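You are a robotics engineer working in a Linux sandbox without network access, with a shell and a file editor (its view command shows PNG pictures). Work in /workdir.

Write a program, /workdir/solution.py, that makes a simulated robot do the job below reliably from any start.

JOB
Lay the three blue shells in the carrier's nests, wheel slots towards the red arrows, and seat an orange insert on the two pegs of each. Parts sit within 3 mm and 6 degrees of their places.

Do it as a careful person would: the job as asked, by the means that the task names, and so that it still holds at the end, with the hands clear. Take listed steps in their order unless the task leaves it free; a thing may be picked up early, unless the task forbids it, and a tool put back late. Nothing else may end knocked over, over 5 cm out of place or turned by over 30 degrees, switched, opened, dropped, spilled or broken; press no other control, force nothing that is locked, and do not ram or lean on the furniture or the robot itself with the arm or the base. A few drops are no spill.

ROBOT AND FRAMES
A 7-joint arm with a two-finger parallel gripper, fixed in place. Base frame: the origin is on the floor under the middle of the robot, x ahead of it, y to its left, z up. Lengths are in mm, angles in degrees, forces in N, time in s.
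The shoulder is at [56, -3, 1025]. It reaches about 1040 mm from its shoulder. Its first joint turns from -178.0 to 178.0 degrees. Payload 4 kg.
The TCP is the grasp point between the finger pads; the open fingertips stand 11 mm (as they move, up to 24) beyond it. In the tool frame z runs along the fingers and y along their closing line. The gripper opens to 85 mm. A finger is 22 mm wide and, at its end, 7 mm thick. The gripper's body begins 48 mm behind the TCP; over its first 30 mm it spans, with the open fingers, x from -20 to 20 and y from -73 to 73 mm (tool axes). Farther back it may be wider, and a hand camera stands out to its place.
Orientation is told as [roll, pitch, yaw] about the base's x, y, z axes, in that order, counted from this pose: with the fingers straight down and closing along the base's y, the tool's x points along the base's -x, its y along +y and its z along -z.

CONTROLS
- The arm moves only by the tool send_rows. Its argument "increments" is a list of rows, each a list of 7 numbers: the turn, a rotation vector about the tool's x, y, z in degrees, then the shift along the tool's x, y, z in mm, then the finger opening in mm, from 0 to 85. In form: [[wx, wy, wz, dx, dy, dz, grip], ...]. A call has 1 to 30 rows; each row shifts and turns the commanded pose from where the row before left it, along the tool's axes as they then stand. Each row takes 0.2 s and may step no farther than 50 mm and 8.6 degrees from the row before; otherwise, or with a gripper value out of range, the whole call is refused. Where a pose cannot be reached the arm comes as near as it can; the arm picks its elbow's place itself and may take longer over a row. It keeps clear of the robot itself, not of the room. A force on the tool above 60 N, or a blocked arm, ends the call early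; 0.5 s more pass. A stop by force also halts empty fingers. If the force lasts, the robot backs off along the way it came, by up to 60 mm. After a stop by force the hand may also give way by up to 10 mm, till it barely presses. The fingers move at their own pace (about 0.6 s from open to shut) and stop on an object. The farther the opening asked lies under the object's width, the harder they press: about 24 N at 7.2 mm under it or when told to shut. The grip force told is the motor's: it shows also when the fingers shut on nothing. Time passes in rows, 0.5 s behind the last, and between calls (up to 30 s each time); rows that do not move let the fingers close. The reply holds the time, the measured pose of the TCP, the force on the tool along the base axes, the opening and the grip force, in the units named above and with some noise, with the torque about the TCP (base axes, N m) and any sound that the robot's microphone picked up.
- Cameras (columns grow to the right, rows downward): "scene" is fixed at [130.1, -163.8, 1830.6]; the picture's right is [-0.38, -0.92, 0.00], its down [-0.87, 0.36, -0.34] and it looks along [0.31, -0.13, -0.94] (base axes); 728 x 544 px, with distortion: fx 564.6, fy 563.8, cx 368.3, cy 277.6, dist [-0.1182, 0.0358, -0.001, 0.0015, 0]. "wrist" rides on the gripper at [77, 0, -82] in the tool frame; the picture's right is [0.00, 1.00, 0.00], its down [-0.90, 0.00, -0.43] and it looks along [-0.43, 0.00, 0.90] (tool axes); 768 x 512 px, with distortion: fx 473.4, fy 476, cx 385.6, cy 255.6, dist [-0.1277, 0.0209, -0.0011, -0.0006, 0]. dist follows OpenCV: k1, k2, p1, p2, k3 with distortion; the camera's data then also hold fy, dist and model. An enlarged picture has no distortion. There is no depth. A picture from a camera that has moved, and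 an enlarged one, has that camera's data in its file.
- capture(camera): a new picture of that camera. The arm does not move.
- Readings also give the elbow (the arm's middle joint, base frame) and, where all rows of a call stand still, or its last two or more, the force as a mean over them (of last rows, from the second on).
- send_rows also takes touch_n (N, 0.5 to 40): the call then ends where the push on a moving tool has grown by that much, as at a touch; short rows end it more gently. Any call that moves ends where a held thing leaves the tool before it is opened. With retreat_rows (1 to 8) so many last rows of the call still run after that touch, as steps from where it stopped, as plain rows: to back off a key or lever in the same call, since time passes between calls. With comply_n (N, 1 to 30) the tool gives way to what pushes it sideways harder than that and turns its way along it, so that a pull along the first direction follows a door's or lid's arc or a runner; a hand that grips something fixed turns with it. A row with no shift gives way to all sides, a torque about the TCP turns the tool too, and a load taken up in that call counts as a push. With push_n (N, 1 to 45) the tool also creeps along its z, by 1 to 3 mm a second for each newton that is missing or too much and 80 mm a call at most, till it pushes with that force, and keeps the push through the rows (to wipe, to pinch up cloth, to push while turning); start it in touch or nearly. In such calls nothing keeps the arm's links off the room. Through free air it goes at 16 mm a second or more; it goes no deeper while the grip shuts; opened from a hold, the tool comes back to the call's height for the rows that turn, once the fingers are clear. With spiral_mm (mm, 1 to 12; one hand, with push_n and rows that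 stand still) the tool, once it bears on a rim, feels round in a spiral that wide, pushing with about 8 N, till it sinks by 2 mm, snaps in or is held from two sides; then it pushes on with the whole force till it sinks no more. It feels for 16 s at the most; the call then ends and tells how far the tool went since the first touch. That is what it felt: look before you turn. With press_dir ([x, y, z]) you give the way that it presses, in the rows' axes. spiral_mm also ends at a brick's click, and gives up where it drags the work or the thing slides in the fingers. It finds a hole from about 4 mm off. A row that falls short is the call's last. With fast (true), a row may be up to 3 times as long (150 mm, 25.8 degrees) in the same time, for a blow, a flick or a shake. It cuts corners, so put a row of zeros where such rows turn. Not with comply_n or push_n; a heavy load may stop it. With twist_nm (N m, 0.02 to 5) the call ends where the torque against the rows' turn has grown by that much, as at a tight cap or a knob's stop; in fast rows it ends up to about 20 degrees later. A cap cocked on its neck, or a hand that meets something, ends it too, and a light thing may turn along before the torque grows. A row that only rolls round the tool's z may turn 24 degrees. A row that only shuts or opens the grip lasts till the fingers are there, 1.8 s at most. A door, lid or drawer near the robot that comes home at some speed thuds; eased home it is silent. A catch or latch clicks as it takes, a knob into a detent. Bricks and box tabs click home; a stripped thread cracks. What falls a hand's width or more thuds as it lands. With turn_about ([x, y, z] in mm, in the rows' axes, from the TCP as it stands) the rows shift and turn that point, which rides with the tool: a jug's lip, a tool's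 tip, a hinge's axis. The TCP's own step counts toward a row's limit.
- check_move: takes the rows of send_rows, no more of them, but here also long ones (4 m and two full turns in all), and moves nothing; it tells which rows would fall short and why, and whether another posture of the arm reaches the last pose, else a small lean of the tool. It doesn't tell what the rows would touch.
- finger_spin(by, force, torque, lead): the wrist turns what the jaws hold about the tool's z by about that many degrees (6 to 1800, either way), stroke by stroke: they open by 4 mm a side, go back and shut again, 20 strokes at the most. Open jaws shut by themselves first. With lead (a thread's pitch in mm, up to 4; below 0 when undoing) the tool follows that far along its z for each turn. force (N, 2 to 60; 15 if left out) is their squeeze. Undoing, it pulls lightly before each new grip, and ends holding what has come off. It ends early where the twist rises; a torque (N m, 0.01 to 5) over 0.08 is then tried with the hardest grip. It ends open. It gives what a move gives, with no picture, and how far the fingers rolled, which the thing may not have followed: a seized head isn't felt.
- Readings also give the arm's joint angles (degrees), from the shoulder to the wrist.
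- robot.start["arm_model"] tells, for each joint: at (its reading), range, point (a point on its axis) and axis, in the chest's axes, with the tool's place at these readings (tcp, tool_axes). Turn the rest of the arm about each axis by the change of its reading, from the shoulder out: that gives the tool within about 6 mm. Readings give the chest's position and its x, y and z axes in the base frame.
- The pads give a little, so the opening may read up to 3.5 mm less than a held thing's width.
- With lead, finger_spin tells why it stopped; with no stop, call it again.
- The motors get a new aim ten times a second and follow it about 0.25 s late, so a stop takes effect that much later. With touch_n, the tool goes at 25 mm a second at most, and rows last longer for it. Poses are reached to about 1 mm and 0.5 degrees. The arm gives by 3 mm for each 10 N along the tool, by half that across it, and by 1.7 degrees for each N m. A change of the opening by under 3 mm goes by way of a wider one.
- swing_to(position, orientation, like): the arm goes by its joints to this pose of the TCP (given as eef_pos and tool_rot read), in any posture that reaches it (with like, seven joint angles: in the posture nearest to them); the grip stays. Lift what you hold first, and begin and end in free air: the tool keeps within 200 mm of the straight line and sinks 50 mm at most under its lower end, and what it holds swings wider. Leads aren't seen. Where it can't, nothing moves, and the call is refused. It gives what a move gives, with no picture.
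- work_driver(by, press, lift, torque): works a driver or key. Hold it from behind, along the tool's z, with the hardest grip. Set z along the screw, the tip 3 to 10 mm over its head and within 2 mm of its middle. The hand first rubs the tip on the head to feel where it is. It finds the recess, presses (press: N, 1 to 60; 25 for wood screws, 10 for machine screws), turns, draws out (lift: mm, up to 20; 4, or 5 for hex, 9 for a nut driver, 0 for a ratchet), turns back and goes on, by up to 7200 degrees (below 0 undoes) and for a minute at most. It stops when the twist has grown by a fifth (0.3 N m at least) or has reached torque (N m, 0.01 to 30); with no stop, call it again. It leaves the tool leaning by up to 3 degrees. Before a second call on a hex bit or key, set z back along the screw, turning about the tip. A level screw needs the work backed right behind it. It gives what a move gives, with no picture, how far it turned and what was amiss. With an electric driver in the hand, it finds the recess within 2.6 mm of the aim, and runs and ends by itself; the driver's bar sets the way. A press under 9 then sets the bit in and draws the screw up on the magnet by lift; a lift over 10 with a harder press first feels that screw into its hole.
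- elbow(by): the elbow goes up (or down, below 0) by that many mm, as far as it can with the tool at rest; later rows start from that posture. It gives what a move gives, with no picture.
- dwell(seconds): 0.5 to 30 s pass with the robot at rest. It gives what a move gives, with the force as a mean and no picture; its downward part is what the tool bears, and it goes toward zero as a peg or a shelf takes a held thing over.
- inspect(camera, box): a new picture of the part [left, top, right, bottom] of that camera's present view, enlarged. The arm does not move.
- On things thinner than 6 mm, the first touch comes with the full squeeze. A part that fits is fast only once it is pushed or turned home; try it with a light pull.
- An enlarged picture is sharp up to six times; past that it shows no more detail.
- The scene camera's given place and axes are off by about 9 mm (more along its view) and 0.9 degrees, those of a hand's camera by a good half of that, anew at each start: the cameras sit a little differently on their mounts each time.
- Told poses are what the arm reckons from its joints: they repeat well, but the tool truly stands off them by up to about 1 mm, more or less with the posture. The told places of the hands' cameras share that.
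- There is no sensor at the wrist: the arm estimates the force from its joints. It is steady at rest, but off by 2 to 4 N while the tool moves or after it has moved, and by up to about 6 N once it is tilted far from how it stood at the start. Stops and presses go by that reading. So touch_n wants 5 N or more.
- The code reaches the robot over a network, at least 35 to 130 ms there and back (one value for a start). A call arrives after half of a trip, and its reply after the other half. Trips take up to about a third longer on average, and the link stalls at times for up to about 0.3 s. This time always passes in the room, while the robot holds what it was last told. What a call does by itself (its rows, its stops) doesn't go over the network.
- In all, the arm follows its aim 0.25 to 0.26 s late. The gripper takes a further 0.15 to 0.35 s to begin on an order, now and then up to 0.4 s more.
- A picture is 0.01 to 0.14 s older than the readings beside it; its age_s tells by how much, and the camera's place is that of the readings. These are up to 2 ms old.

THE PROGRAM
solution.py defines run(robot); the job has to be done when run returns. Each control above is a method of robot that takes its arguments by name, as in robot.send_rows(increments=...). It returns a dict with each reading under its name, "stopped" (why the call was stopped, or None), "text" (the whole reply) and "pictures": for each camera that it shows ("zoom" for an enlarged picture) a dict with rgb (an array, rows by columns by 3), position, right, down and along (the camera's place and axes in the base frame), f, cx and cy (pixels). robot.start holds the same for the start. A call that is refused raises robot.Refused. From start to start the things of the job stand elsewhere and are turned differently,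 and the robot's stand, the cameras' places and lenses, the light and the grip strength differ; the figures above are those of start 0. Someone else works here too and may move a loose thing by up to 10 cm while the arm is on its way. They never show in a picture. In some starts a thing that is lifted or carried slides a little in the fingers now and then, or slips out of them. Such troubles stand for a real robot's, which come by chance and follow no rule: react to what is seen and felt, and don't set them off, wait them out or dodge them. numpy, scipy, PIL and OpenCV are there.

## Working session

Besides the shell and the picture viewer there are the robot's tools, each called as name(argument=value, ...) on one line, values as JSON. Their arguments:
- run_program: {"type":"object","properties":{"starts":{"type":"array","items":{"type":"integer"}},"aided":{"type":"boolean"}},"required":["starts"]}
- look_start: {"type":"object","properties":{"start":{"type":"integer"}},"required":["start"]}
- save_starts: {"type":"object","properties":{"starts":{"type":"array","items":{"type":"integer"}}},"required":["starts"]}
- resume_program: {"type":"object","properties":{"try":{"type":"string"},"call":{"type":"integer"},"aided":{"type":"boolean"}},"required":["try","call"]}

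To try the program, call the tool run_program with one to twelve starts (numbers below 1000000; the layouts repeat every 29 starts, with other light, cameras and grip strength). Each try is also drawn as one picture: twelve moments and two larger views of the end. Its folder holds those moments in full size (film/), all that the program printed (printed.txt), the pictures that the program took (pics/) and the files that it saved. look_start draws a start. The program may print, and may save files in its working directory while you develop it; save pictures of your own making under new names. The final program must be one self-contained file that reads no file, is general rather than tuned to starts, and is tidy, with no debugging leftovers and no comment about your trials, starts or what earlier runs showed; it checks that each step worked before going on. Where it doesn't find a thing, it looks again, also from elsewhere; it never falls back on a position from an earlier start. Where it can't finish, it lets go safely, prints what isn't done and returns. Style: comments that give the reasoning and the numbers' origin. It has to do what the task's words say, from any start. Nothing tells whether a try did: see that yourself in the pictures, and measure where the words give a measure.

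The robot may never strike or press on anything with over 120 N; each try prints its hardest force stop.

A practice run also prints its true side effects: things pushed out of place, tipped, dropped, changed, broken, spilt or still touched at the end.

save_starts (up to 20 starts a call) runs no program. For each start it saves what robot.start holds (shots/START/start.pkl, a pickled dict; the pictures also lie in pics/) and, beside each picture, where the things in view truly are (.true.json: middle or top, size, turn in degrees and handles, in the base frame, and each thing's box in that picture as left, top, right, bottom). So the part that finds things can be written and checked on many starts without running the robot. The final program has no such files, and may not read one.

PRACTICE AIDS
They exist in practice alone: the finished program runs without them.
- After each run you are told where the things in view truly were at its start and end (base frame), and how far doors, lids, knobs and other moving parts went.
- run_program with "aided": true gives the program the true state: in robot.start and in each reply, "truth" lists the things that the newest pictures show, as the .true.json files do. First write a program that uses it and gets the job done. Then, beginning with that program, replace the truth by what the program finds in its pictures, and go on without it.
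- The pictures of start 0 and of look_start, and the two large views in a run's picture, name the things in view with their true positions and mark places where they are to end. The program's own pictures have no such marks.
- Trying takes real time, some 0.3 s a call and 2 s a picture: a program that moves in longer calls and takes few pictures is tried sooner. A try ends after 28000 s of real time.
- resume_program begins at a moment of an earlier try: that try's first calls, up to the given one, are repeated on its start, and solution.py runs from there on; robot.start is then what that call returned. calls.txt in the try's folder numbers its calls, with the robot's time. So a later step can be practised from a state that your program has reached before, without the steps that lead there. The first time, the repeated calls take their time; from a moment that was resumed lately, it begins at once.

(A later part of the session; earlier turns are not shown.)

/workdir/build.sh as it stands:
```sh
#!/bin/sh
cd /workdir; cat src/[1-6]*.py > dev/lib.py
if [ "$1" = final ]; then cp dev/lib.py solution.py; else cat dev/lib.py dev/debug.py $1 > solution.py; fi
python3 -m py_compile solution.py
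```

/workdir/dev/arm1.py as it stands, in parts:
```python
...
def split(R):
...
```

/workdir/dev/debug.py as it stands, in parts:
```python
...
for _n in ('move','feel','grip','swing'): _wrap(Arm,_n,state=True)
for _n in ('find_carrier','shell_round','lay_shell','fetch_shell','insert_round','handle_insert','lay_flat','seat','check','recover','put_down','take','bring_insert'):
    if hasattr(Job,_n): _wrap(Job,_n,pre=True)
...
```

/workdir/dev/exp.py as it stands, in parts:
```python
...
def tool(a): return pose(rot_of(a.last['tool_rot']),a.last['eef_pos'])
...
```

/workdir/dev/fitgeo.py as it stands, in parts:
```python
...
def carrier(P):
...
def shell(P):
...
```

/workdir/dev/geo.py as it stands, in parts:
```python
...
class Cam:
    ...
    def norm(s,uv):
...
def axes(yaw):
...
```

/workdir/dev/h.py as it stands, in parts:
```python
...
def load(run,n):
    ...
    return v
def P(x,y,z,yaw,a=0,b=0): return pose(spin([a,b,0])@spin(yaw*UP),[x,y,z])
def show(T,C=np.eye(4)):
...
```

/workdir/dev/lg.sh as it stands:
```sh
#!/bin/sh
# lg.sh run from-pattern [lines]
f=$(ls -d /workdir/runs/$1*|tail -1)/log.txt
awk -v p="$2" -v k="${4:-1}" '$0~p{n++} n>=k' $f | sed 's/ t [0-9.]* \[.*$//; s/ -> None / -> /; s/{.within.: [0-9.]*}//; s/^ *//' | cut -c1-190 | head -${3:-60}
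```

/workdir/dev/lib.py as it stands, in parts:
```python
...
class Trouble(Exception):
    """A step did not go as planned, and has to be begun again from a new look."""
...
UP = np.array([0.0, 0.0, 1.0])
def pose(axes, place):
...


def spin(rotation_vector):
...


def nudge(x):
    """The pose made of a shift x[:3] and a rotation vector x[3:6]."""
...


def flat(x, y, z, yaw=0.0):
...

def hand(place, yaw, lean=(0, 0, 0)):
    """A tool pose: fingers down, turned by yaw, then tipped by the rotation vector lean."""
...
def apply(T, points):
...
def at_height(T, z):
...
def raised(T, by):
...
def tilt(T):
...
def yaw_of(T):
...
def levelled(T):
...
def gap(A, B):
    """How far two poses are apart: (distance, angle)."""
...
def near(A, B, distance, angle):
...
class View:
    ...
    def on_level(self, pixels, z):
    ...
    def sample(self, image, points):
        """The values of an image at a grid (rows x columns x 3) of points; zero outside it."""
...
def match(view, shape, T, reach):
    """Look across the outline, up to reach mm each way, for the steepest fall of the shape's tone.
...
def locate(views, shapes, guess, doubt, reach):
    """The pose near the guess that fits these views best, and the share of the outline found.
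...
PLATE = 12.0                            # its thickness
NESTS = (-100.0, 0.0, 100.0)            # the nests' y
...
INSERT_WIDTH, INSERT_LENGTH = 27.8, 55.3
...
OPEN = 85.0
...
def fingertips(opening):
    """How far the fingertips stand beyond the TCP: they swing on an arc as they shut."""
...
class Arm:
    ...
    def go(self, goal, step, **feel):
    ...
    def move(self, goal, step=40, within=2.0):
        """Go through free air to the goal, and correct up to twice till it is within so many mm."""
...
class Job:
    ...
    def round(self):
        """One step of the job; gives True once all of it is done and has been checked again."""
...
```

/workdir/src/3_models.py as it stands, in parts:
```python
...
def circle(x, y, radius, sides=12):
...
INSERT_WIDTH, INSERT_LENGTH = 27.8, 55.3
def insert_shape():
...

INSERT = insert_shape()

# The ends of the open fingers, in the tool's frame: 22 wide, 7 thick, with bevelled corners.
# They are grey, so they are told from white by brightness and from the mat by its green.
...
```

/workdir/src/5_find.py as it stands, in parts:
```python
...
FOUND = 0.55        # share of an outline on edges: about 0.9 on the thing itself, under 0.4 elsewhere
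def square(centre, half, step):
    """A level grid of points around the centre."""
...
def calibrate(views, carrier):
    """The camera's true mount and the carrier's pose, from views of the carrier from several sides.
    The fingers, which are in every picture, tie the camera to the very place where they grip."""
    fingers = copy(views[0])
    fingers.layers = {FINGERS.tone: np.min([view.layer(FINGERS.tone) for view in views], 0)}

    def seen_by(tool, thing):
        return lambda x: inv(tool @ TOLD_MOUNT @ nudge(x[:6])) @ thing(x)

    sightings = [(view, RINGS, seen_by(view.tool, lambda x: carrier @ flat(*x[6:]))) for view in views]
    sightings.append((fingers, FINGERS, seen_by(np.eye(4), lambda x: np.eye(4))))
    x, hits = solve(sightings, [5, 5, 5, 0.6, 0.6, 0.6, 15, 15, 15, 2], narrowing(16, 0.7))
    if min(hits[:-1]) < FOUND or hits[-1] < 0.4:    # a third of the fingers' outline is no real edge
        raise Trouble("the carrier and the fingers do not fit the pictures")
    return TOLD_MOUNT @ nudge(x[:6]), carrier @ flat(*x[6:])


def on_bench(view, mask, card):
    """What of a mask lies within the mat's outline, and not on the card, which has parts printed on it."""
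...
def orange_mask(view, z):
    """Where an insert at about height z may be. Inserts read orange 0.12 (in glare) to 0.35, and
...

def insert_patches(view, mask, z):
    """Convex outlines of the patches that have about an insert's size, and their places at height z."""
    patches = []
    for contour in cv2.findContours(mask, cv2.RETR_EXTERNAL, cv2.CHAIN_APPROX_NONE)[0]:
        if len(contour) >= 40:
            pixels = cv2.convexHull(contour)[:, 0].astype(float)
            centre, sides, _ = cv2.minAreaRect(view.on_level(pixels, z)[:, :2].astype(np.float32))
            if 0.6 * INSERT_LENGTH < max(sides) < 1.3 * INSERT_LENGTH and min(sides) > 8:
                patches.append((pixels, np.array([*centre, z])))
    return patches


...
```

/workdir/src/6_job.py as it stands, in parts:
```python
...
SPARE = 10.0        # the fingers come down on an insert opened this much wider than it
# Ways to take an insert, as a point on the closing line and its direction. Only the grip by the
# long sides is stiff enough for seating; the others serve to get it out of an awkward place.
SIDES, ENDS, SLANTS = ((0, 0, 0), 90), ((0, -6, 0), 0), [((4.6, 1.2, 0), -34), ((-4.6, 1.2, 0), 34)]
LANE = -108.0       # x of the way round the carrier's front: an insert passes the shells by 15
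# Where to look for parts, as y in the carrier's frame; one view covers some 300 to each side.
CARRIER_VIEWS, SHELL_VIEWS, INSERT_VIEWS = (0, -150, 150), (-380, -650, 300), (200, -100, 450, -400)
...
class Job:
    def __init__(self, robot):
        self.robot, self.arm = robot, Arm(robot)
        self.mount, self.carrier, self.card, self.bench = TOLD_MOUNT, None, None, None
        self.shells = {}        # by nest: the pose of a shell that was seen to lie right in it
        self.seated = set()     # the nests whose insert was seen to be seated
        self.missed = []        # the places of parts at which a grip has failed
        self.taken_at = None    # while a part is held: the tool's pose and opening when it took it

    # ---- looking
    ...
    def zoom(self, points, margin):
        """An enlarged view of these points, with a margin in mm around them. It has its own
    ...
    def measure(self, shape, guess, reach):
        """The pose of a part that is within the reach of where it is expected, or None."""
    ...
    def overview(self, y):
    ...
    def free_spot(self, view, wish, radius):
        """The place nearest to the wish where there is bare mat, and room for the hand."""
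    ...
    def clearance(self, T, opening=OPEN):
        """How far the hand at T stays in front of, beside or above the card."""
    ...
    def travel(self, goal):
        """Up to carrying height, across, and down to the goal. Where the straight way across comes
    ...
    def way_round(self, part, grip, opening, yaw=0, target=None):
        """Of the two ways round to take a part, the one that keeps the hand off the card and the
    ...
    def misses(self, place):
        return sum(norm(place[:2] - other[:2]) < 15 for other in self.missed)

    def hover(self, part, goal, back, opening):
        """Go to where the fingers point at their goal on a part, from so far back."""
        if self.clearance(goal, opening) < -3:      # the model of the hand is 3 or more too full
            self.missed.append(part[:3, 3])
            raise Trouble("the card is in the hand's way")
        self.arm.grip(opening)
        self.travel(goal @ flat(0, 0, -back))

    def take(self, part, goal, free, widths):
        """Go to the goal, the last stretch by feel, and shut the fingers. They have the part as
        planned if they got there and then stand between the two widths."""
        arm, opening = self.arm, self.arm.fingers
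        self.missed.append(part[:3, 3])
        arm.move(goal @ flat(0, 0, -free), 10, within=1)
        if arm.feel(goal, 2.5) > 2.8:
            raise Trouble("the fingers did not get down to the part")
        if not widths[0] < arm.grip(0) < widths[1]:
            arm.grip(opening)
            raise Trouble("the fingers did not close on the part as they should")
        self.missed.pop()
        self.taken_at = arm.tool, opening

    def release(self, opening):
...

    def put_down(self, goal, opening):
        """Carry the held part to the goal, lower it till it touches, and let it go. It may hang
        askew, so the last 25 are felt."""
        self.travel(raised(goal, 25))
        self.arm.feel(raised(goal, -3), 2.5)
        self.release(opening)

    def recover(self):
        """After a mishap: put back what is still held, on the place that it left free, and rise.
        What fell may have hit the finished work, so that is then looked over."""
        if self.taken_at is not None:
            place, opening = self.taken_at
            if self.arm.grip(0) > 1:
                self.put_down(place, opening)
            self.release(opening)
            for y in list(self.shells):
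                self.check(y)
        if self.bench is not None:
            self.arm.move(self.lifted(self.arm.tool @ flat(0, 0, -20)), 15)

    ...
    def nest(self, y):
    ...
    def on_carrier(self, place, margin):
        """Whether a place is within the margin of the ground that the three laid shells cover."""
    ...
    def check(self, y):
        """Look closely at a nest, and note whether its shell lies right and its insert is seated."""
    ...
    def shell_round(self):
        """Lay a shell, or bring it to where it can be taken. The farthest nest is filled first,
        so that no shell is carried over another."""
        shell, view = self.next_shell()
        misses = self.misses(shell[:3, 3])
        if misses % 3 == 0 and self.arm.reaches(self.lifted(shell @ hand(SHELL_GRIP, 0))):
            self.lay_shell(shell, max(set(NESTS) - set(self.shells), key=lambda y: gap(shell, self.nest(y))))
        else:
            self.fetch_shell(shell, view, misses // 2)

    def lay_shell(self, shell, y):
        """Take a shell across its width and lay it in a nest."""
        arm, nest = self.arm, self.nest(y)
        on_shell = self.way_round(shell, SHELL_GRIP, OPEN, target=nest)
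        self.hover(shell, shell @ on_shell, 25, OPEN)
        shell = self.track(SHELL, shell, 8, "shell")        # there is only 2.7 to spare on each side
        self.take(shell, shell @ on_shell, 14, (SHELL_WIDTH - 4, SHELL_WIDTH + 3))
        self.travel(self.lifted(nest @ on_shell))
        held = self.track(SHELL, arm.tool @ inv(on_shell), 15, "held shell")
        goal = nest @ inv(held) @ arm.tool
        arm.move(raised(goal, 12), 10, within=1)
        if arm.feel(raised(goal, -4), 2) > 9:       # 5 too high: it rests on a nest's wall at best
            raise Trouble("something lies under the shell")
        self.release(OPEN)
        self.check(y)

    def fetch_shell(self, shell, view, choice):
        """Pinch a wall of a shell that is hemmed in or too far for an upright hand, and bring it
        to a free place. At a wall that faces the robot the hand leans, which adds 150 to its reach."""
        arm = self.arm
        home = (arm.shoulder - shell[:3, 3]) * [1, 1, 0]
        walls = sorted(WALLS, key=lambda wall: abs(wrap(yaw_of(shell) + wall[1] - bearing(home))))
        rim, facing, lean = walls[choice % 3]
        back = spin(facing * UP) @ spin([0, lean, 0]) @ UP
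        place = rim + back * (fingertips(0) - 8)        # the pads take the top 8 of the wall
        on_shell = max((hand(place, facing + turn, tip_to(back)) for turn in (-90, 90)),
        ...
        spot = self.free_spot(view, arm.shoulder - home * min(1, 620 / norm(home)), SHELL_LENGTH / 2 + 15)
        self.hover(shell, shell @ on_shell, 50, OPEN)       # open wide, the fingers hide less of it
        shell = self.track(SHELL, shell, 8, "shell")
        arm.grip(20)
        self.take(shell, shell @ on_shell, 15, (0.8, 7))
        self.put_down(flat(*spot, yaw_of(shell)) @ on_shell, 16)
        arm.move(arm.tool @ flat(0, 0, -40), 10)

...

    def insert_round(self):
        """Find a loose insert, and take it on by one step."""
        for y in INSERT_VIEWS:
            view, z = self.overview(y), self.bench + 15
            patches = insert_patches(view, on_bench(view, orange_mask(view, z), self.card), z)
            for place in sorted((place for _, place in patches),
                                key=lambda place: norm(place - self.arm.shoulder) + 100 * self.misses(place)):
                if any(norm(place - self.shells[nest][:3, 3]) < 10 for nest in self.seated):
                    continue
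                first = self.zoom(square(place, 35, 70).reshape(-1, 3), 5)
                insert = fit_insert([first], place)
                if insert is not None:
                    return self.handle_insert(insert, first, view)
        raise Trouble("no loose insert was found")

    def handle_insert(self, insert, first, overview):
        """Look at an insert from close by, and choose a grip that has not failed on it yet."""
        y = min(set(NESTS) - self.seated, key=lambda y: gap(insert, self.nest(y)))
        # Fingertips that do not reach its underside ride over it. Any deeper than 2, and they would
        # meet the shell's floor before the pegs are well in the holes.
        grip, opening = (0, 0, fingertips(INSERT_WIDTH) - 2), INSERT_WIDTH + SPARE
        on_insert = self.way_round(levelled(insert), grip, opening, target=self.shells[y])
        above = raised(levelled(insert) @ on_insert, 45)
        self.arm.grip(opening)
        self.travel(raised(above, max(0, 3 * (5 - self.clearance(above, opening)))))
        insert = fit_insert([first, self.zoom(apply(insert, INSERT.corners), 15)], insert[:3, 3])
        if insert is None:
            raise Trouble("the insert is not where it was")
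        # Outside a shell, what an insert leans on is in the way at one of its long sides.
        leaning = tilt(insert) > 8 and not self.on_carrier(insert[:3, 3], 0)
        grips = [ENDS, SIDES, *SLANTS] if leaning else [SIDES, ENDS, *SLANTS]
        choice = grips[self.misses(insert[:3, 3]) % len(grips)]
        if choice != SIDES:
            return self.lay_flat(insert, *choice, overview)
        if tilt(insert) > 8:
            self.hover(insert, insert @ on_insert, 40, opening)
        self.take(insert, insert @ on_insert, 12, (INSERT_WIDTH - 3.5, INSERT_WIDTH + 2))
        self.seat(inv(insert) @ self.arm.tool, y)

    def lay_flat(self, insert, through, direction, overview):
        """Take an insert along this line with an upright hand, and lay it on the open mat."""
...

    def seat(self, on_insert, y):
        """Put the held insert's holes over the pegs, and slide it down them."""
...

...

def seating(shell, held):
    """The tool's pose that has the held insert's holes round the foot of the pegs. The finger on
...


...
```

View /tmp/a.png

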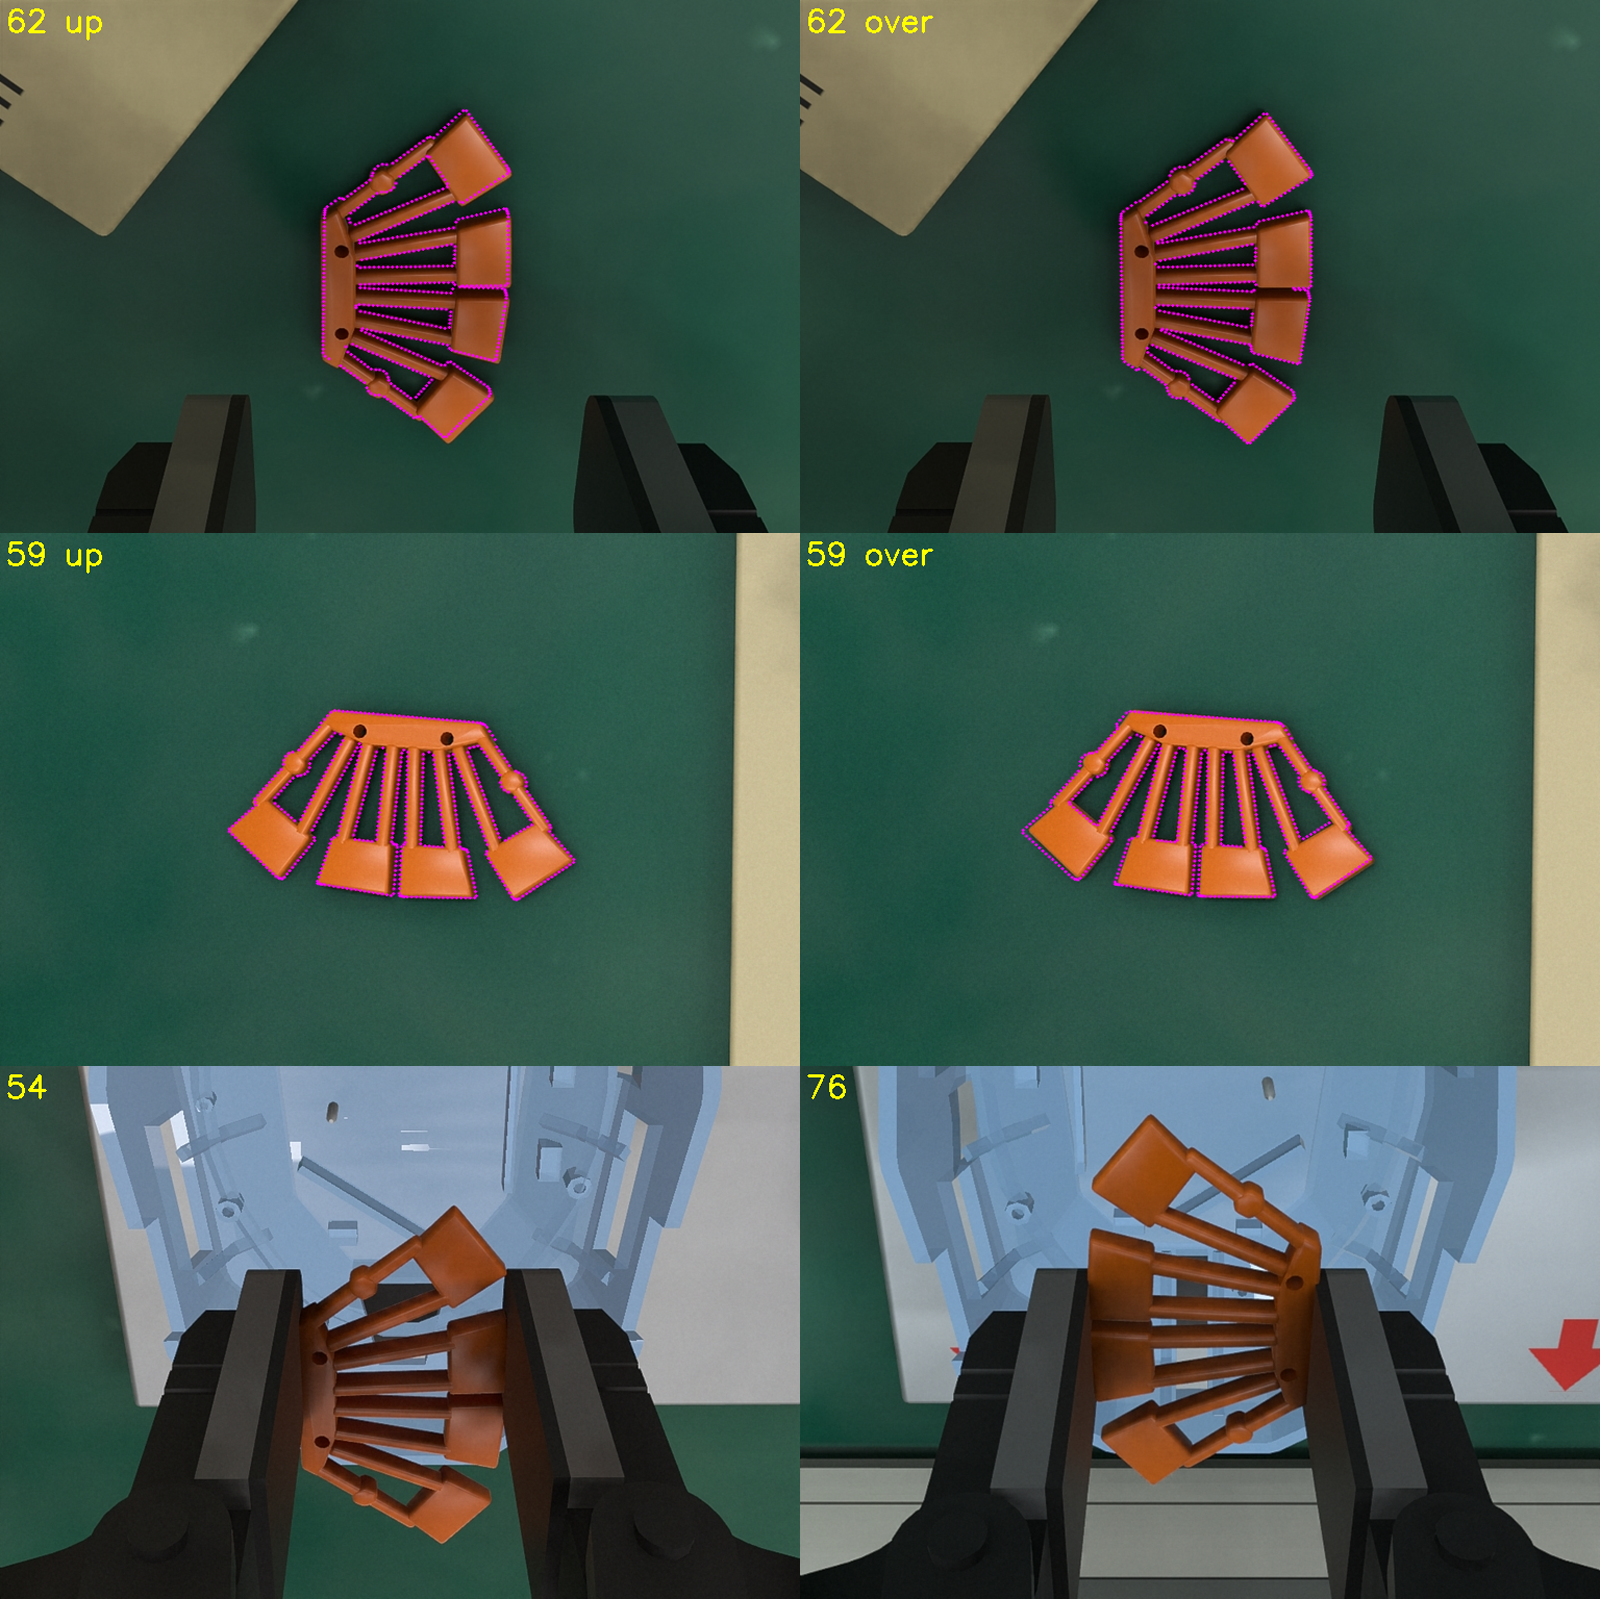

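```bash
cd /workdir && rm -rf dev/src_v2 && cp -r src dev/src_v2 && python3 - <<'E'
p='src/5_find.py'; s=open(p).read()
i=s.index('def insert_patches')
s=s[:i]+'''def orange_patches(view, card, z):
    """The outlines, at height z, of the patches on the bench that could be one to three inserts."""
    patches = []
    for contour in cv2.findContours(on_bench(view, orange_mask(view, z), card),
                                    cv2.RETR_EXTERNAL, cv2.CHAIN_APPROX_NONE)[0]:
        outline = view.on_level(contour[:, 0], z)
        sides = cv2.minAreaRect(outline[:, :2].astype(np.float32))[1]
        if 0.5 * INSERT_LENGTH < max(sides) < 3 * INSERT_LENGTH and min(sides) > 5:
            patches.append(outline)
    return patches


def spot_insert(view, place):
    """Rough poses of an insert near this place, best first, one for each way it may lean: the
    heading and the spot at which its silhouette covers the most orange and the least else."""
    step, sight = 0.8, place - view.camera[:3, 3]
    grid = square(place, 64, step)
    plan = 2 * view.sample(orange_mask(view, place[2]), grid) - 1
    solids = np.cumsum([len(solid) for _, solid in INSERT.parts])[:-1]

    def best_spot(axes):
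        corners = INSERT.corners @ axes.T
        corners = (corners - sight * corners[:, 2:] / sight[2])[:, :2] / step + 45
        silhouette = np.zeros((91, 91), np.float32)
        for solid in np.split(np.int32(corners.round()), solids):
            cv2.fillConvexPoly(silhouette, cv2.convexHull(solid), 1)
        _, score, _, (column, row) = cv2.minMaxLoc(cv2.filter2D(plan, -1, silhouette))
        return score, pose(axes, grid[row, column])

    leans = [(0, 0), *circle(0, 0, 24, 8), *circle(0, 0, 50, 8)]
    spots = [max((best_spot(spin(yaw * UP) @ spin([*lean, 0])) for yaw in range(0, 360, 8)),
                 key=lambda spot: spot[0]) for lean in leans]
    return [T for _, T in sorted(spots, key=lambda spot: -spot[0])]


def fit_insert(views, place):
    """The pose of an insert near this place, or None. It is fitted to the last view, since the
    arm's poses differ by more than that fit is exact; earlier views settle which way it leans.
    Its top is domed, so one that lies face down fits a fifth more of the outline that way up."""
    def fitted(guess):
        insert, _ = locate(views[-1:], [INSERT], guess, [3, 3, 10, 10, 10, 5], 3)
        insert, hits = locate(views[-1:], [INSERT], insert, [3, 3, 3, 10, 10, 5], 1)
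        others = sum(locate([view], [INSERT], insert, [3, 3, 3, 0, 0, 0], 2)[1] for view in views[:-1])
        return hits + others / 2, hits, insert

    fits = [fitted(guess @ face) for guess in spot_insert(views[-1], place)[:4] for face in (np.eye(4), OVER)]
    _, hits, insert = max(fits, key=lambda fit: fit[0])
    return insert if hits > FOUND else None
'''
open(p,'w').write(s)
p='src/3_models.py'; s=open(p).read()
s=s.replace('''INSERT = insert_shape()
''','''INSERT = insert_shape()
OVER = nudge([0, 0, 4.5, 0, 180, 0])    # turns it end over end, so that it fills the same outline
''')
open(p,'w').write(s)
E
./build.sh; cd dev; cat > t8.py <<'E'
from h import *
from multiprocessing import Pool
cv2.setNumThreads(1)
def job(a):
    run,l=a
    m=re.match(r'\s*fit_insert \[(.*?)\] (\[.*?\]) -> (.*)',l)
    vs=[load(run,int(x[1:])) for x in m[1].split()]; C=vs[0].carrier; t=time.time()
    T=lib.fit_insert(vs,np.array(eval(m[2]))); t=time.time()-t
    up=T is None or T[2,2]>0; old=m[3]
    U=T if up else T@OVER
    h=locate(vs[-1:],[INSERT],T,[3,3,3,10,10,5],1)[1] if T is not None else 0
    if old!='None' and T is not None:
        x=[float(q) for q in re.findall(r'-?[\d.]+',old)]; O=C@P(*x); d=gap(O,U)
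    else: d=(0,0) if old=='None' and T is None else (99,99)
    bad=not up or d[0]>(1 if len(vs)>1 else 4) or d[1]>(3 if len(vs)>1 else 8)
    return bad,f"{run[-11:]} {m[1]} {old} new {show(U,C)} {'' if up else 'OVER'} h{h:.2f} {t:.1f}s"
if __name__=='__main__':
    A=[]
    for f in sorted(glob.glob('/workdir/runs/01[3-6]*/log.txt')):
        L=[l for l in open(f) if l.strip().startswith('fit_insert [v')]
        A+=[(os.path.dirname(f),l) for l in L[:8 if '016_start6' in f and f[-9] in '13' else 12]]
    print(len(A),flush=True)
    with Pool(2) as p: R=p.map(job,A)
    for b,s in R:
        if b: print(s)
    print(sum(b for b,_ in R), R[0][1])
E
OMP_NUM_THREADS=1 timeout 560 python3 t8.py
```

```text
118
013_start33 v8 v9 (-21.6 224.9 4.4 y-87.7 t0.4,-33.3) new (-66.58 234.95 5.88 y-87.8 t0.1,-1.0)  h0.98 1.9s
013_start34 v8 v9 (-11.4 224.3 6.2 y-100.9 t20.6,0.1) new (-11.41 224.67 5.25 y-100.9 t20.6,0.1)  h0.98 1.9s
013_start37 v7 v8 (-3.2 225.3 6.6 y-91.4 t20.4,-0.1) new (-3.20 225.63 5.65 y-91.4 t20.4,-0.1)  h0.98 1.9s
013_start38 v7 v8 (-8.9 221.5 5.2 y-91.6 t17.8,0.0) new (-8.92 221.77 4.21 y-91.6 t17.8,0.0)  h0.99 1.9s
013_start39 v8 v9 (7.7 224.3 6.2 y-92.2 t19.8,-0.0) new (7.73 224.64 5.25 y-92.2 t19.8,-0.0)  h1.00 1.9s
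013_start40 v9 v10 (7.7 224.0 5.9 y-91.1 t22.6,13.5) new (7.45 224.37 4.96 y-91.1 t22.6,13.5)  h0.99 1.9s
013_start42 v7 v8 (-17.0 223.1 6.3 y-94.7 t18.3,-3.8) new (-16.97 223.43 5.31 y-94.7 t18.3,-3.8)  h0.99 1.9s
013_start43 v8 (11.0 221.7 11.2 y-98.6 t-6.6,-27.3) new (9.99 223.66 6.85 y-93.1 t23.4,17.0)  h0.99 1.6s
013_start43 v8 v9 (10.4 223.4 4.9 y-93.2 t23.2,16.6) new (58.21 234.67 5.68 y-89.2 t-0.1,0.3)  h0.97 1.9s
013_start49 v7 v8 (-9.9 224.4 6.4 y-98.1 t20.7,0.0) new (-9.92 224.80 5.41 y-98.1 t20.7,0.0)  h0.99 1.9s
013_start50 v8 v9 (2.6 221.0 4.9 y-91.7 t17.4,0.0) new (2.60 221.29 3.91 y-91.7 t17.4,0.0)  h0.99 2.0s
014_start43 v60 (10.3 221.8 11.0 y-98.5 t-6.9,-27.4) new (8.87 223.89 6.88 y-93.1 t23.4,17.1)  h0.98 1.7s
014_start43 v67 (-5.2 206.6 -0.1 y-49.8 t1.9,-2.8) new (-5.03 206.85 -0.23 y-49.7 t5.6,-6.9) OVER h0.99 1.7s
014_start43 v70 (-5.1 206.6 -1.2 y-49.6 t-0.9,1.4) new (-4.80 206.91 -0.23 y-49.8 t6.3,-7.5) OVER h0.99 1.7s
014_start43 v73 (-5.3 207.0 -0.8 y-49.6 t-0.2,0.7) new (-5.05 207.26 -0.06 y-49.7 t6.4,-7.3) OVER h0.99 1.6s
015_start33 v57 v58 (-67.3 234.7 6.1 y-88.0 t-0.5,-0.2) new (-21.92 224.50 4.03 y-87.9 t0.1,-32.6)  h0.98 2.0s
015_start43 v55 (11.3 221.8 10.1 y-98.8 t-6.4,-27.3) new (9.76 223.82 6.91 y-93.2 t23.4,17.1)  h0.99 1.6s
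016_start63 v61 (-13.9 370.4 -15.2 y39.3 t-0.4,0.2) new (-12.15 367.76 -7.87 y39.1 t-0.4,-0.5) OVER h1.00 1.6s
016_start63 v61 v62 (-13.4 367.4 -15.9 y38.7 t-4.8,1.5) new (-12.05 369.23 -10.46 y39.1 t0.6,0.1) OVER h0.95 2.0s
19 013_start32 v9 (-14.8 224.7 7.2 y-96.4 t20.3,0.1) new (-14.81 225.11 5.99 y-96.4 t20.1,0.2)  h0.98 1.7s
```

```bash
cd /workdir && python3 - <<'E'
p='src/5_find.py'; s=open(p).read()
s=s.replace('''def spot_insert(view, place):
    """Rough poses of an insert near this place, best first, one for each way it may lean: the
    heading and the spot at which its silhouette covers the most orange and the least else."""
    step, sight = 0.8, place - view.camera[:3, 3]
    grid = square(place, 64, step)
''','''def spot_insert(view, place, radius):
    """Rough poses of an insert within the radius of a place, best first, one for each way it may
    lean: the heading and spot at which its silhouette covers the most orange and the least else."""
    step, sight = 0.8, place - view.camera[:3, 3]
    grid = square(place, radius + INSERT_LENGTH / 2, step)
    allowed = np.uint8(norm(grid - place, axis=2) < radius)
''')
s=s.replace("cv2.minMaxLoc(cv2.filter2D(plan, -1, silhouette))","cv2.minMaxLoc(cv2.filter2D(plan, -1, silhouette), allowed)")
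s=s.replace("def fit_insert(views, place):","def fit_insert(views, place, radius):")
s=s.replace("    fits = [fitted(guess @ face) for guess in spot_insert(views[-1], place)[:4] for face in (np.eye(4), OVER)]\n","    guesses = spot_insert(views[-1], place, radius)[:4]\n    fits = [fitted(guess @ face) for guess in guesses for face in (np.eye(4), OVER)]\n")
open(p,'w').write(s)
E
./build.sh; cd dev; cat > t8.py <<'E'
from h import *
from multiprocessing import Pool
cv2.setNumThreads(1)
L=[]
import builtins
def mymax(a,key=None,**k):
    a=list(a)
    if len(a)==8 and isinstance(a[0],tuple) and len(a[0])==3: L[:]=a
    return builtins.max(a,key=key)
def job(a):
    run,l=a
    m=re.match(r'\s*fit_insert \[(.*?)\] (\[.*?\]).* -> (.*)',l)
    vs=[load(run,int(x[1:])) for x in m[1].split()]; C=vs[0].carrier
    om=lib.__dict__.get('max'); lib.max=lambda *a,**k: mymax(*a,**k) if len(a)==1 else builtins.max(*a,**k)
    T=lib.fit_insert(vs,np.array(eval(m[2])),12)
    u=builtins.max(f[0] for f in L[0::2]); o=builtins.max(f[0] for f in L[1::2])
    return round(u-o,2),f"{run[-11:]} {m[1]} {show(T if T[2,2]>0 else T@OVER,C)} up {u:.2f} over {o:.2f}"
if __name__=='__main__':
    A=[]
    for f in sorted(glob.glob('/workdir/runs/01[3-6]*/log.txt')):
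        Q=[l for l in open(f) if re.match(r'\s*fit_insert \[v\d+ v',l)]
        A+=[(os.path.dirname(f),l) for l in Q[:6]]
    with Pool(2) as p: R=sorted(p.map(job,A))
    print([r[0] for r in R])
    for r in R[:9]: print(r[1])
    v=load('016_start61',74); z=v.carrier[2,3]+3
    print([apply(inv(v.carrier),o.mean(0)).round() for o in orange_patches(v,v.card,z)])
E
OMP_NUM_THREADS=1 timeout 560 python3 t8.py
```

```text
[-0.47, -0.39, -0.37, 0.05, 0.05, 0.06, 0.06, 0.18, 0.18, 0.19, 0.19, 0.19, 0.19, 0.2, 0.2, 0.2, 0.2, 0.2, 0.2, 0.21, 0.21, 0.22, 0.22, 0.22, 0.22, 0.22, 0.23, 0.23, 0.24, 0.24, 0.24, 0.24, 0.24, 0.24, 0.24, 0.25, 0.25, 0.25, 0.25, 0.26, 0.26, 0.26, 0.26, 0.28, 0.3, 0.33, 0.34, 0.37, 0.41, 0.41, 0.45, 0.45, 0.46, 0.47, 0.47, 0.48, 0.49, 0.5, 0.51, 0.87]
016_start63 v68 v69 (-12.03 369.15 -10.51 y39.1 t0.6,0.2) up 0.97 over 1.44
016_start63 v61 v62 (-12.05 369.23 -10.46 y39.1 t0.6,0.1) up 1.06 over 1.44
016_start63 v64 v65 (-11.96 369.38 -10.64 y39.1 t0.6,0.2) up 1.07 over 1.44
/014_start0 v48 v49 (-5.51 226.00 6.21 y-96.8 t20.1,-0.5) up 1.48 over 1.43
/015_start0 v45 v46 (-4.14 225.43 6.24 y-96.9 t20.4,-1.3) up 1.48 over 1.43
016_start61 v71 v72 (-15.72 224.74 5.93 y-96.7 t20.4,-0.8) up 1.48 over 1.43
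016_start63 v42 v43 (-10.62 223.87 5.86 y-101.1 t19.8,-0.7) up 1.47 over 1.41
016_start59 v60 v61 (57.21 235.25 6.30 y-88.9 t0.5,-0.2) up 1.47 over 1.29
016_start65 v40 v41 (-5.57 228.46 6.66 y-97.6 t-0.6,-0.3) up 1.47 over 1.28
[array([ 38., 230.,   3.]), array([177., 356.,   3.])]
```

```bash
cd /workdir && python3 - <<'E'
p='src/5_find.py'; s=open(p).read()
i=s.index('def orange_patches'); j=s.index('def spot_insert')
s=s[:i]+'''def orange_patches(view, card, z):
    """The places at height z, and the radii, of patches on the bench that may be one to three inserts."""
    patches = []
    for contour in cv2.findContours(on_bench(view, orange_mask(view, z), card),
                                    cv2.RETR_EXTERNAL, cv2.CHAIN_APPROX_NONE)[0]:
        centre, sides, _ = cv2.minAreaRect(view.on_level(contour[:, 0], z)[:, :2].astype(np.float32))
        if 0.5 * INSERT_LENGTH < max(sides) < 3 * INSERT_LENGTH and min(sides) > 5:
            patches.append((np.array([*centre, z]), max(*sides, INSERT_LENGTH) / 2))
    return patches


def face_up(insert):
    """The pose of an insert that fills the same outline and has its top up."""
    return insert if insert[2, 2] > 0 else insert @ OVER


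'''+s[j:]
open(p,'w').write(s)

p='src/6_job.py'; s=open(p).read()
def rep(a,b):
    global s
    assert s.count(a)==1,(s.count(a),a); s=s.replace(a,b)
rep('''# Ways to take an insert, as a point on the closing line and its direction. Only the grip by the
# long sides is stiff enough for seating; the others serve to get it out of an awkward place.
SIDES, ENDS, SLANTS = ((0, 0, 0), 90), ((0, -6, 0), 0), [((4.6, 1.2, 0), -34), ((-4.6, 1.2, 0), 34)]
''','''# Ways to take an insert, as a point on the closing line and its direction. Only the grip by the
# middle of the long sides will do for seating; the others serve to get it out of an awkward place.
SIDES, ENDS = ((0, 0, 0), 90), ((0, -6, 0), 0)
HALVES, SLANTS = [((13, 0, 0), 90), ((-13, 0, 0), 90)], [((4.6, 1.2, 0), -34), ((-4.6, 1.2, 0), 34)]
''')
rep('''        self.missed = []        # the places of parts at which a grip has failed
        self.taken_at = None    # while a part is held: the tool's pose and opening when it took it
''','''        self.tried = []         # the places of parts that were gone for, but not got
        self.refuge = None      # while a part is held: a tool pose and an opening to let it go safely
''')
s=s.replace('self.taken_at','self.refuge')
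rep('''        return sum(norm(place[:2] - other[:2]) < 15 for other in self.missed)
''','''        return sum(norm(place[:2] - other[:2]) < 15 for other in self.tried)

    def go_for(self, part):
        """Note a try at a part; gives how many have failed there, so that this one can differ."""
        self.tried.append(part[:3, 3])
        return self.misses(part[:3, 3]) - 1
''')
rep('''    def hover(self, part, goal, back, opening):''','''    def hover(self, goal, back, opening):''')
rep('''            self.missed.append(part[:3, 3])
            raise Trouble("the card''','''            raise Trouble("the card''')
rep('''    def take(self, part, goal, free, widths):''','''    def take(self, goal, free, widths):''')
rep('''        self.missed.append(part[:3, 3])
        arm.move(goal @''','''        arm.move(goal @''')
rep('''        self.missed.pop()
''','''        self.tried = [place for place in self.tried if norm(place[:2] - self.tried[-1][:2]) >= 15]
''')
rep('''    def put_down(self, goal, opening):
        """Carry the held part to the goal, lower it till it touches, and let it go. It may hang
        askew, so the last 25 are felt."""
        self.travel(raised(goal, 25))
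''','''    def put_down(self, carry, goal, opening):
        """Carry the held part to the goal, lower it till it touches, and let it go. It may hang
        askew, so the last 25 are felt."""
        carry(raised(goal, 25))
''')
rep('''        """After a mishap: put back what is still held, on the place that it left free, and rise.
''','''        """After a mishap: put down what is still held, and rise.
''')
rep("self.put_down(place, opening)","self.put_down(self.travel, place, opening)")
rep('''        misses = self.misses(shell[:3, 3])
        if misses % 3''','''        for y in set(NESTS) - set(self.shells):
            if near(shell, self.nest(y), 6, 4):         # from afar it seems up to 4 too high
                self.check(y)
                if y in self.shells:
                    return
        misses = self.go_for(shell)
        if misses % 3''')
rep("self.hover(shell, shell @ on_shell, 25, OPEN)","self.hover(shell @ on_shell, 25, OPEN)")
rep("self.hover(shell, shell @ on_shell, 50, OPEN)  ","self.hover(shell @ on_shell, 50, OPEN)         ")
rep("self.take(shell, shell @ on_shell, 14,","self.take(shell @ on_shell, 14,")
rep("self.take(shell, shell @ on_shell, 15,","self.take(shell @ on_shell, 15,")
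rep("self.put_down(flat(*spot, yaw_of(shell))","self.put_down(self.travel, flat(*spot, yaw_of(shell))")
i=s.index('    def insert_round'); j=s.index('    def seat(self')
s=s[:i]+'''    def insert_round(self):
        """Find a loose insert, the nearest first, and take it on by one step."""
        def effort(patch):
            return norm(patch[0] - self.arm.shoulder) + 100 * self.misses(patch[0])

        for y in INSERT_VIEWS:
            view = self.overview(y)
            for place, radius in sorted(orange_patches(view, self.card, self.bench + 15), key=effort):
                if all(norm(place - self.shells[nest][:3, 3]) > 10 for nest in self.seated):
                    first = self.zoom(square(place, radius, 2 * radius).reshape(-1, 3), 12)
                    insert = fit_insert([first], place, radius)
                    if insert is not None:
                        return self.handle_insert(face_up(insert), first, view)
        raise Trouble("no loose insert was found")

    def handle_insert(self, insert, first, overview):
        """Look at an insert from close by. Seat it if it can be taken for that as it lies;
        if not, lay it on the open mat, by a grip that has not failed on it yet."""
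        misses = self.go_for(insert)
        y = min(set(NESTS) - self.seated, key=lambda y: gap(insert, self.nest(y)))
        spot = self.free_spot(overview, insert[:3, 3], INSERT_LENGTH / 2 + 22)
        # Fingertips that do not reach its underside ride over it. Any deeper than 2, and they would
        # meet the shell's floor before the pegs are well in the holes.
        grip, opening = (0, 0, fingertips(INSERT_WIDTH) - 2), INSERT_WIDTH + SPARE
        on_insert = self.way_round(levelled(insert), grip, opening, target=self.shells[y])
        above = raised(levelled(insert) @ on_insert, 45)
        self.arm.grip(opening)
        self.travel(raised(above, max(0, 3 * (5 - self.clearance(above, opening)))))
        found = self.find_insert(insert, first)
        insert = face_up(found)
        grips = grips_for(insert)
        choice, leaning = grips[misses % len(grips)], tilt(insert) > 8
        if found[2, 2] < 0:
            self.turn_over(insert, choice)
        elif choice != SIDES or leaning:
            self.lay_flat(insert, choice, flat(*spot, yaw_of(insert)))
        else:
            self.take(insert @ on_insert, 12, (INSERT_WIDTH - 3.5, INSERT_WIDTH + 2))
            self.refuge = flat(*spot, yaw_of(insert)) @ on_insert, opening
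            self.seat(inv(insert) @ self.arm.tool, y)

    def find_insert(self, guess, *earlier):
        """The pose of an insert that lies within 15 of the guess, whichever way up."""
        insert = fit_insert([*earlier, self.zoom(apply(guess, INSERT.corners), 15)], guess[:3, 3], 15)
        if insert is None:
            raise Trouble("the insert is not where it was")
        return insert

    def lay_flat(self, insert, grip, target):
        """Take an insert with an upright hand, as low as it goes, and lay it at a pose on the mat."""
        line = levelled(insert @ flat(*grip[0], grip[1]))
        corners = apply(inv(line) @ insert, INSERT.corners * [1, 1, 0])
        x, _, z = corners[abs(corners[:, 1]) < 11].T        # what comes between the pads
        span, between = np.ptp(x), line @ flat((x.min() + x.max()) / 2, 0, z.min())
        goal = between @ self.way_round(between, (0, 0, fingertips(span) - 1), span + SPARE, yaw=90)
        self.hover(goal, 45, span + SPARE)
        if self.measure(INSERT, insert, 3) is None:
            raise Trouble("the insert is not where it was")
        self.take(goal, 25, (span - 6, INSERT_LENGTH + 2))
        laid = at_height(target @ inv(levelled(insert)) @ goal, self.bench + fingertips(span))
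        self.put_down(self.bring_insert, laid, span + SPARE)

    def turn_over(self, insert, grip):
        """Turn a face-down insert over, on the wide part of the mat. The hand takes it tipped 35
        degrees one way and stands it on its end tipped 75 the other way, which leaves camera and
        wrist some 15 above the mat. It then leans 20 past the upright, and sinks on to its other face."""
        arm, opening = self.arm, INSERT_WIDTH + SPARE
        spot = self.free_spot(self.overview(SHELL_VIEWS[0]), apply(self.carrier, [-30, -320, 0]), 110)
        place = flat(*spot, yaw_of(self.carrier) + 45)      # the wrist goes down beyond the bench's edge
        self.lay_flat(insert, grip, place)
        on_insert = hand((0, 0, fingertips(INSERT_WIDTH)), 180)
        self.hover(place @ on_insert, 45, opening)
        insert = self.find_insert(place)
        if insert[2, 2] > 0:
            return
        self.go_for(insert)
        middle = flat(*insert[:2, 3], self.bench, yaw_of(face_up(insert)))
        # Tipped, the finger's corner is 4.6 lower than the middle of its end.
        taking = middle @ nudge([0, 0, 3.6, 0, 35, 0]) @ on_insert
        standing = middle @ nudge([0, 0, INSERT_LENGTH / 2, 0, -75, 0]) @ on_insert
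        arm.move(raised(taking, 25), 15)
        self.take(taking, 10, (INSERT_WIDTH - 3.5, INSERT_WIDTH + 2))
        for way in (raised(taking, 40), raised(standing, 20), standing):
            arm.move(way, 10)
        self.release(OPEN)

    def bring_insert(self, goal):
        """Carry the held insert to the goal. From beside the carrier it goes low, and round the
        front rather than across: should it slip, it lands on the mat and not among the shells."""
        arm = self.arm
        if self.on_carrier(arm.tool[:3, 3], INSERT_LENGTH / 2):
            return self.travel(goal)
        low = self.bench + PLATE + 22 + fingertips(INSERT_WIDTH)    # 10 over an insert on its stand
        way = [at_height(T, low) for T in (arm.tool, goal)]
        if any(self.on_carrier(T[:3, 3], INSERT_LENGTH / 2) for T in arm.line(goal)):
            lane = [raised(T, 0) for T in way]
            for T in lane:
                T[:3, 3] += self.carrier[:3, 0] * (LANE - (inv(self.carrier) @ T)[0, 3])
            way[1:] = [*lane, at_height(lane[1], max(low, goal[2, 3]))]
        for T in (*way, goal):
            arm.move(T, 20)

'''+s[j:]
rep('''def seating(shell, held):''','''def grips_for(insert):
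    """The ways to take an insert, likeliest first. What it leans on is under its higher part."""
    lengthwise, crosswise = np.degrees(np.arcsin(insert[2, :2]))
    lower, higher = sorted(HALVES, key=lambda grip: grip[0][0] * lengthwise)
    if abs(lengthwise) > 8:
        return [lower, ENDS, *SLANTS, SIDES]
    return [ENDS, *SLANTS, SIDES] if abs(crosswise) > 8 else [SIDES, ENDS, lower, higher, *SLANTS]


def seating(shell, held):''')
open(p,'w').write(s)
p='dev/debug.py'; s=open(p).read()
s=s.replace("'lay_flat',","'lay_flat','turn_over',").replace("    return T\ndef _p","    if callable(T): return ''\n    return T\ndef _p")
open(p,'w').write(s)
E
cat > dev/x_flip.py <<'E'

_fi=Job.find_insert; _K=[0]
def _fi2(s,*a):
    T=_fi(s,*a); _K[0]+=1
    return T@OVER if _K[0]<=2 else T
Job.find_insert=_fi2
E
./build.sh dev/x_flip.py && echo ok
```

```text
ok
```

run_program(starts=[0])

```text
start 0: the program ran to its end; ended at 440 s after 297 calls; force stops 0; side effects: none; picture: runs/017_start0/film.png
truly, at the start (base frame, mm): blue mouse shell middle [452.0, -296.0, 774.0], turned -7.0 degrees; orange button insert middle [438.0, 156.0, 780.0], turned -82.0 degrees; blue mouse shell middle [476.0, -425.0, 774.0], turned 9.0 degrees; orange button insert middle [499.0, 150.0, 779.0], turned -97.0 degrees; blue mouse shell middle [458.0, -622.0, 774.0], turned 96.0 degrees; orange button insert middle [562.0, 160.0, 780.0], turned -89.0 degrees; shell carrier middle [505.0, -75.0, 769.0], turned -90.0 degrees
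truly, at the end (base frame, mm): blue mouse shell middle [505.0, 26.0, 786.0], turned 0.0 degrees; orange button insert middle [505.0, -174.0, 776.0], turned 0.0 degrees; blue mouse shell middle [505.0, -74.0, 786.0], turned 0.0 degrees; orange button insert middle [505.0, 26.0, 776.0], turned 1.0 degrees; blue mouse shell middle [505.0, -174.0, 786.0], turned 0.0 degrees; orange button insert middle [505.0, -74.0, 776.0], turned 0.0 degrees; shell carrier middle [505.0, -75.0, 769.0], turned -90.0 degrees; leaflet middle [677.0, -50.0, 902.0], turned -90.0 degrees; scorched mouse shell middle [680.0, 250.0, 774.0], turned 62.0 degrees; mouse shell middle [868.0, -11.0, 793.0], turned 107.0 degrees; mouse shell middle [898.0, -58.0, 808.0], turned 105.0 degrees; mouse shell middle [895.0, 119.0, 777.0], turned 25.0 degrees
Setback: the shell is not where it was
Setback: the fingers did not get down to the part
Done: three shells lie in the nests, each with an insert seated on its pegs.
```

```bash
cd /workdir && dev/lg.sh 017_start0 '>> turn_over' 200 1 | grep '^>>\|^!!\|^feel\|^grip 0\|^fit_ins\|free_spot' | cut -c1-150 | head -48; grep -B3 -A1 '!! .*shell is not' runs/017_start0/log.txt | cut -c1-150; grep 't-\?[57][0-9]\.' runs/017_start0/log.txt | grep move | sed 's/.*None//' | head -4
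```

```text
>> turn_over  (-65.9 231.5 6.7 y-81.5 t-0.5,-0.3) [[0 0 0] 90]
free_spot  v43 [475.7, -395.7, 771.5] -> [475.7, -395.7, 759.5]
>> lay_flat  (-65.9 231.5 6.7 y-81.5 t-0.5,-0.3) [[0 0 0] 90] (-30.0 -320.0 -12.0 y45.0 t0.0,0.0)
>> take  (-67.6 231.2 29.5 y-81.5 t0.0,0.0) 25 [18.25 57.30]
feel (-67.6 231.2 29.5 y-81.5 t0.0,0.0) 2.50  -> 0.18 (-67.6 231.4 29.6 y-81.5 t-0.0,0.1) op 34.3 F [-0.8, 1.5, 1.3]
grip 0  -> 27.90 (-67.6 231.6 30.3 y-81.5 t0.1,-0.1) op 27.9 F [-1.8, 0.2, 2.0]
>> put_down   (-28.8 -321.2 12.0 y45.0 t0.0,0.0) 34.25
>> bring_insert  (-28.8 -321.2 37.0 y45.0 t0.0,0.0)
feel (-28.8 -321.2 9.0 y45.0 t0.0,0.0) 2.50  -> 3.84 (-29.3 -321.4 12.8 y45.1 t-0.1,0.1) op 27.9 F [-0.3, 0.3, 0.6]
fit_insert [v45] [475.7, -395.7, 759.5] 15 -> (-29.2 -321.6 -11.8 y44.9 t0.1,-0.1)
>> take  (-19.5 -311.9 11.1 y-135.1 t-24.7,24.8) 10 [24.30 29.80]
feel (-19.5 -311.9 11.1 y-135.1 t-24.7,24.8) 2.50  -> 3.33 (-18.6 -311.4 14.2 y-134.8 t-24.8,24.7) op 38.1 F [-0.2, 0.0, 1.7]
!! take the fingers did not get down to the part
>> recover 
>> insert_round 
fit_insert [v47] [499.9, 151.0, 774.5] 27.65 -> (-5.1 225.3 6.7 y-96.6 t20.4,0.3)
>> handle_insert  (-5.1 225.3 6.7 y-96.6 t20.4,0.3) v47 v46
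free_spot  v46 [499.4, 149.6, 778.2] -> [499.4, 253.6, 759.5]
fit_insert [v47 v48] [499.4, 149.6, 778.2] 15 -> (-4.6 225.2 6.1 y-96.9 t20.1,-0.8)
>> lay_flat  (-4.6 225.2 6.1 y-96.9 t20.1,-0.8) [[13 0 0] 90] (-4.8 329.3 -12.0 y-96.9 t0.0,0.0)
>> take  (-5.7 213.0 20.8 y-96.9 t0.0,0.0) 25 [20.95 57.30]
feel (-5.7 213.0 20.8 y-96.9 t0.0,0.0) 2.50  -> 0.61 (-6.1 212.7 20.5 y-96.6 t-0.0,-0.4) op 38.1 F [1.7, -1.4, 1.0]
grip 0  -> 27.50 (-6.1 212.7 20.5 y-96.6 t-0.0,-0.4) op 27.5 F [1.6, -1.4, 0.9]
>> put_down   (-5.9 317.1 11.8 y-96.9 t0.0,0.0) 36.95
>> bring_insert  (-5.9 317.1 36.8 y-96.9 t0.0,0.0)
feel (-5.9 317.1 8.8 y-96.9 t0.0,0.0) 2.50  -> 3.69 (-6.0 317.2 12.5 y-96.7 t-0.0,-0.3) op 27.5 F [-0.8, 1.0, 0.9]
>> insert_round 
fit_insert [v51] [501.6, 250.4, 774.5] 27.65 -> (-4.2 330.1 -11.9 y-98.4 t0.9,-0.7)
>> handle_insert  (-4.2 330.1 -11.9 y-98.4 t0.9,-0.7) v51 v50
free_spot  v50 [500.0, 254.4, 759.6] -> [436.0, 254.4, 759.5]
fit_insert [v51 v52] [500.0, 254.4, 759.6] 15 -> (-4.3 330.3 -11.7 y-98.1 t-0.5,-0.0)
>> take  (-4.3 330.5 10.1 y81.9 t-0.5,-0.0) 12 [24.30 29.80]
feel (-4.3 330.5 10.1 y81.9 t-0.5,-0.0) 2.50  -> 1.59 (-3.4 330.6 11.4 y81.7 t-0.4,0.1) op 37.6 F [-0.7, -1.1, 3.9]
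grip 0  -> 27.90 (-3.7 331.3 12.6 y81.6 t-0.6,-0.0) op 27.9 F [-0.9, -0.3, 6.3]
>> seat  (-505.6 77.3 -747.2 y179.5 t0.0,-0.2) 100.00
>> bring_insert  (-25.0 101.1 61.0 y179.5 t-0.0,0.1)
feel (-0.0 102.3 28.2 y179.9 t-4.0,-0.4) 1  -> 0.71 (0.7 102.2 28.0 y180.0 t-3.9,-0.1) op 27.9 F [0.8, 0.2, 1.3]
>> check  100.00
>> insert_round 
      move (-24.3 -348.2 76.0 y-170.9 t0.1,-0.2) 40  -> None (-23.5 -348.8 76.1 y-170.8 t0.0,-0.3) op 85.1 F [-1.0, 0.2, 0.7] t 61.0 [-44, 49, 3, 68, 
      move (-24.3 -348.2 47.8 y-170.9 t0.1,-0.2) 15  -> None (-23.8 -347.7 47.7 y-170.8 t0.1,-0.4) op 85.1 F [-0.3, 0.4, 1.2] t 62.2 [-44, 51, 3, 70, 
    locate [v18] [SHELL] (-30.1 -349.1 -8.2 y9.1 t0.1,-0.2) -> [(-32.0 -348.6 -10.5 y9.7 t3.9,1.6) 0.34]
!! lay_shell the shell is not where it was
>> recover 
```

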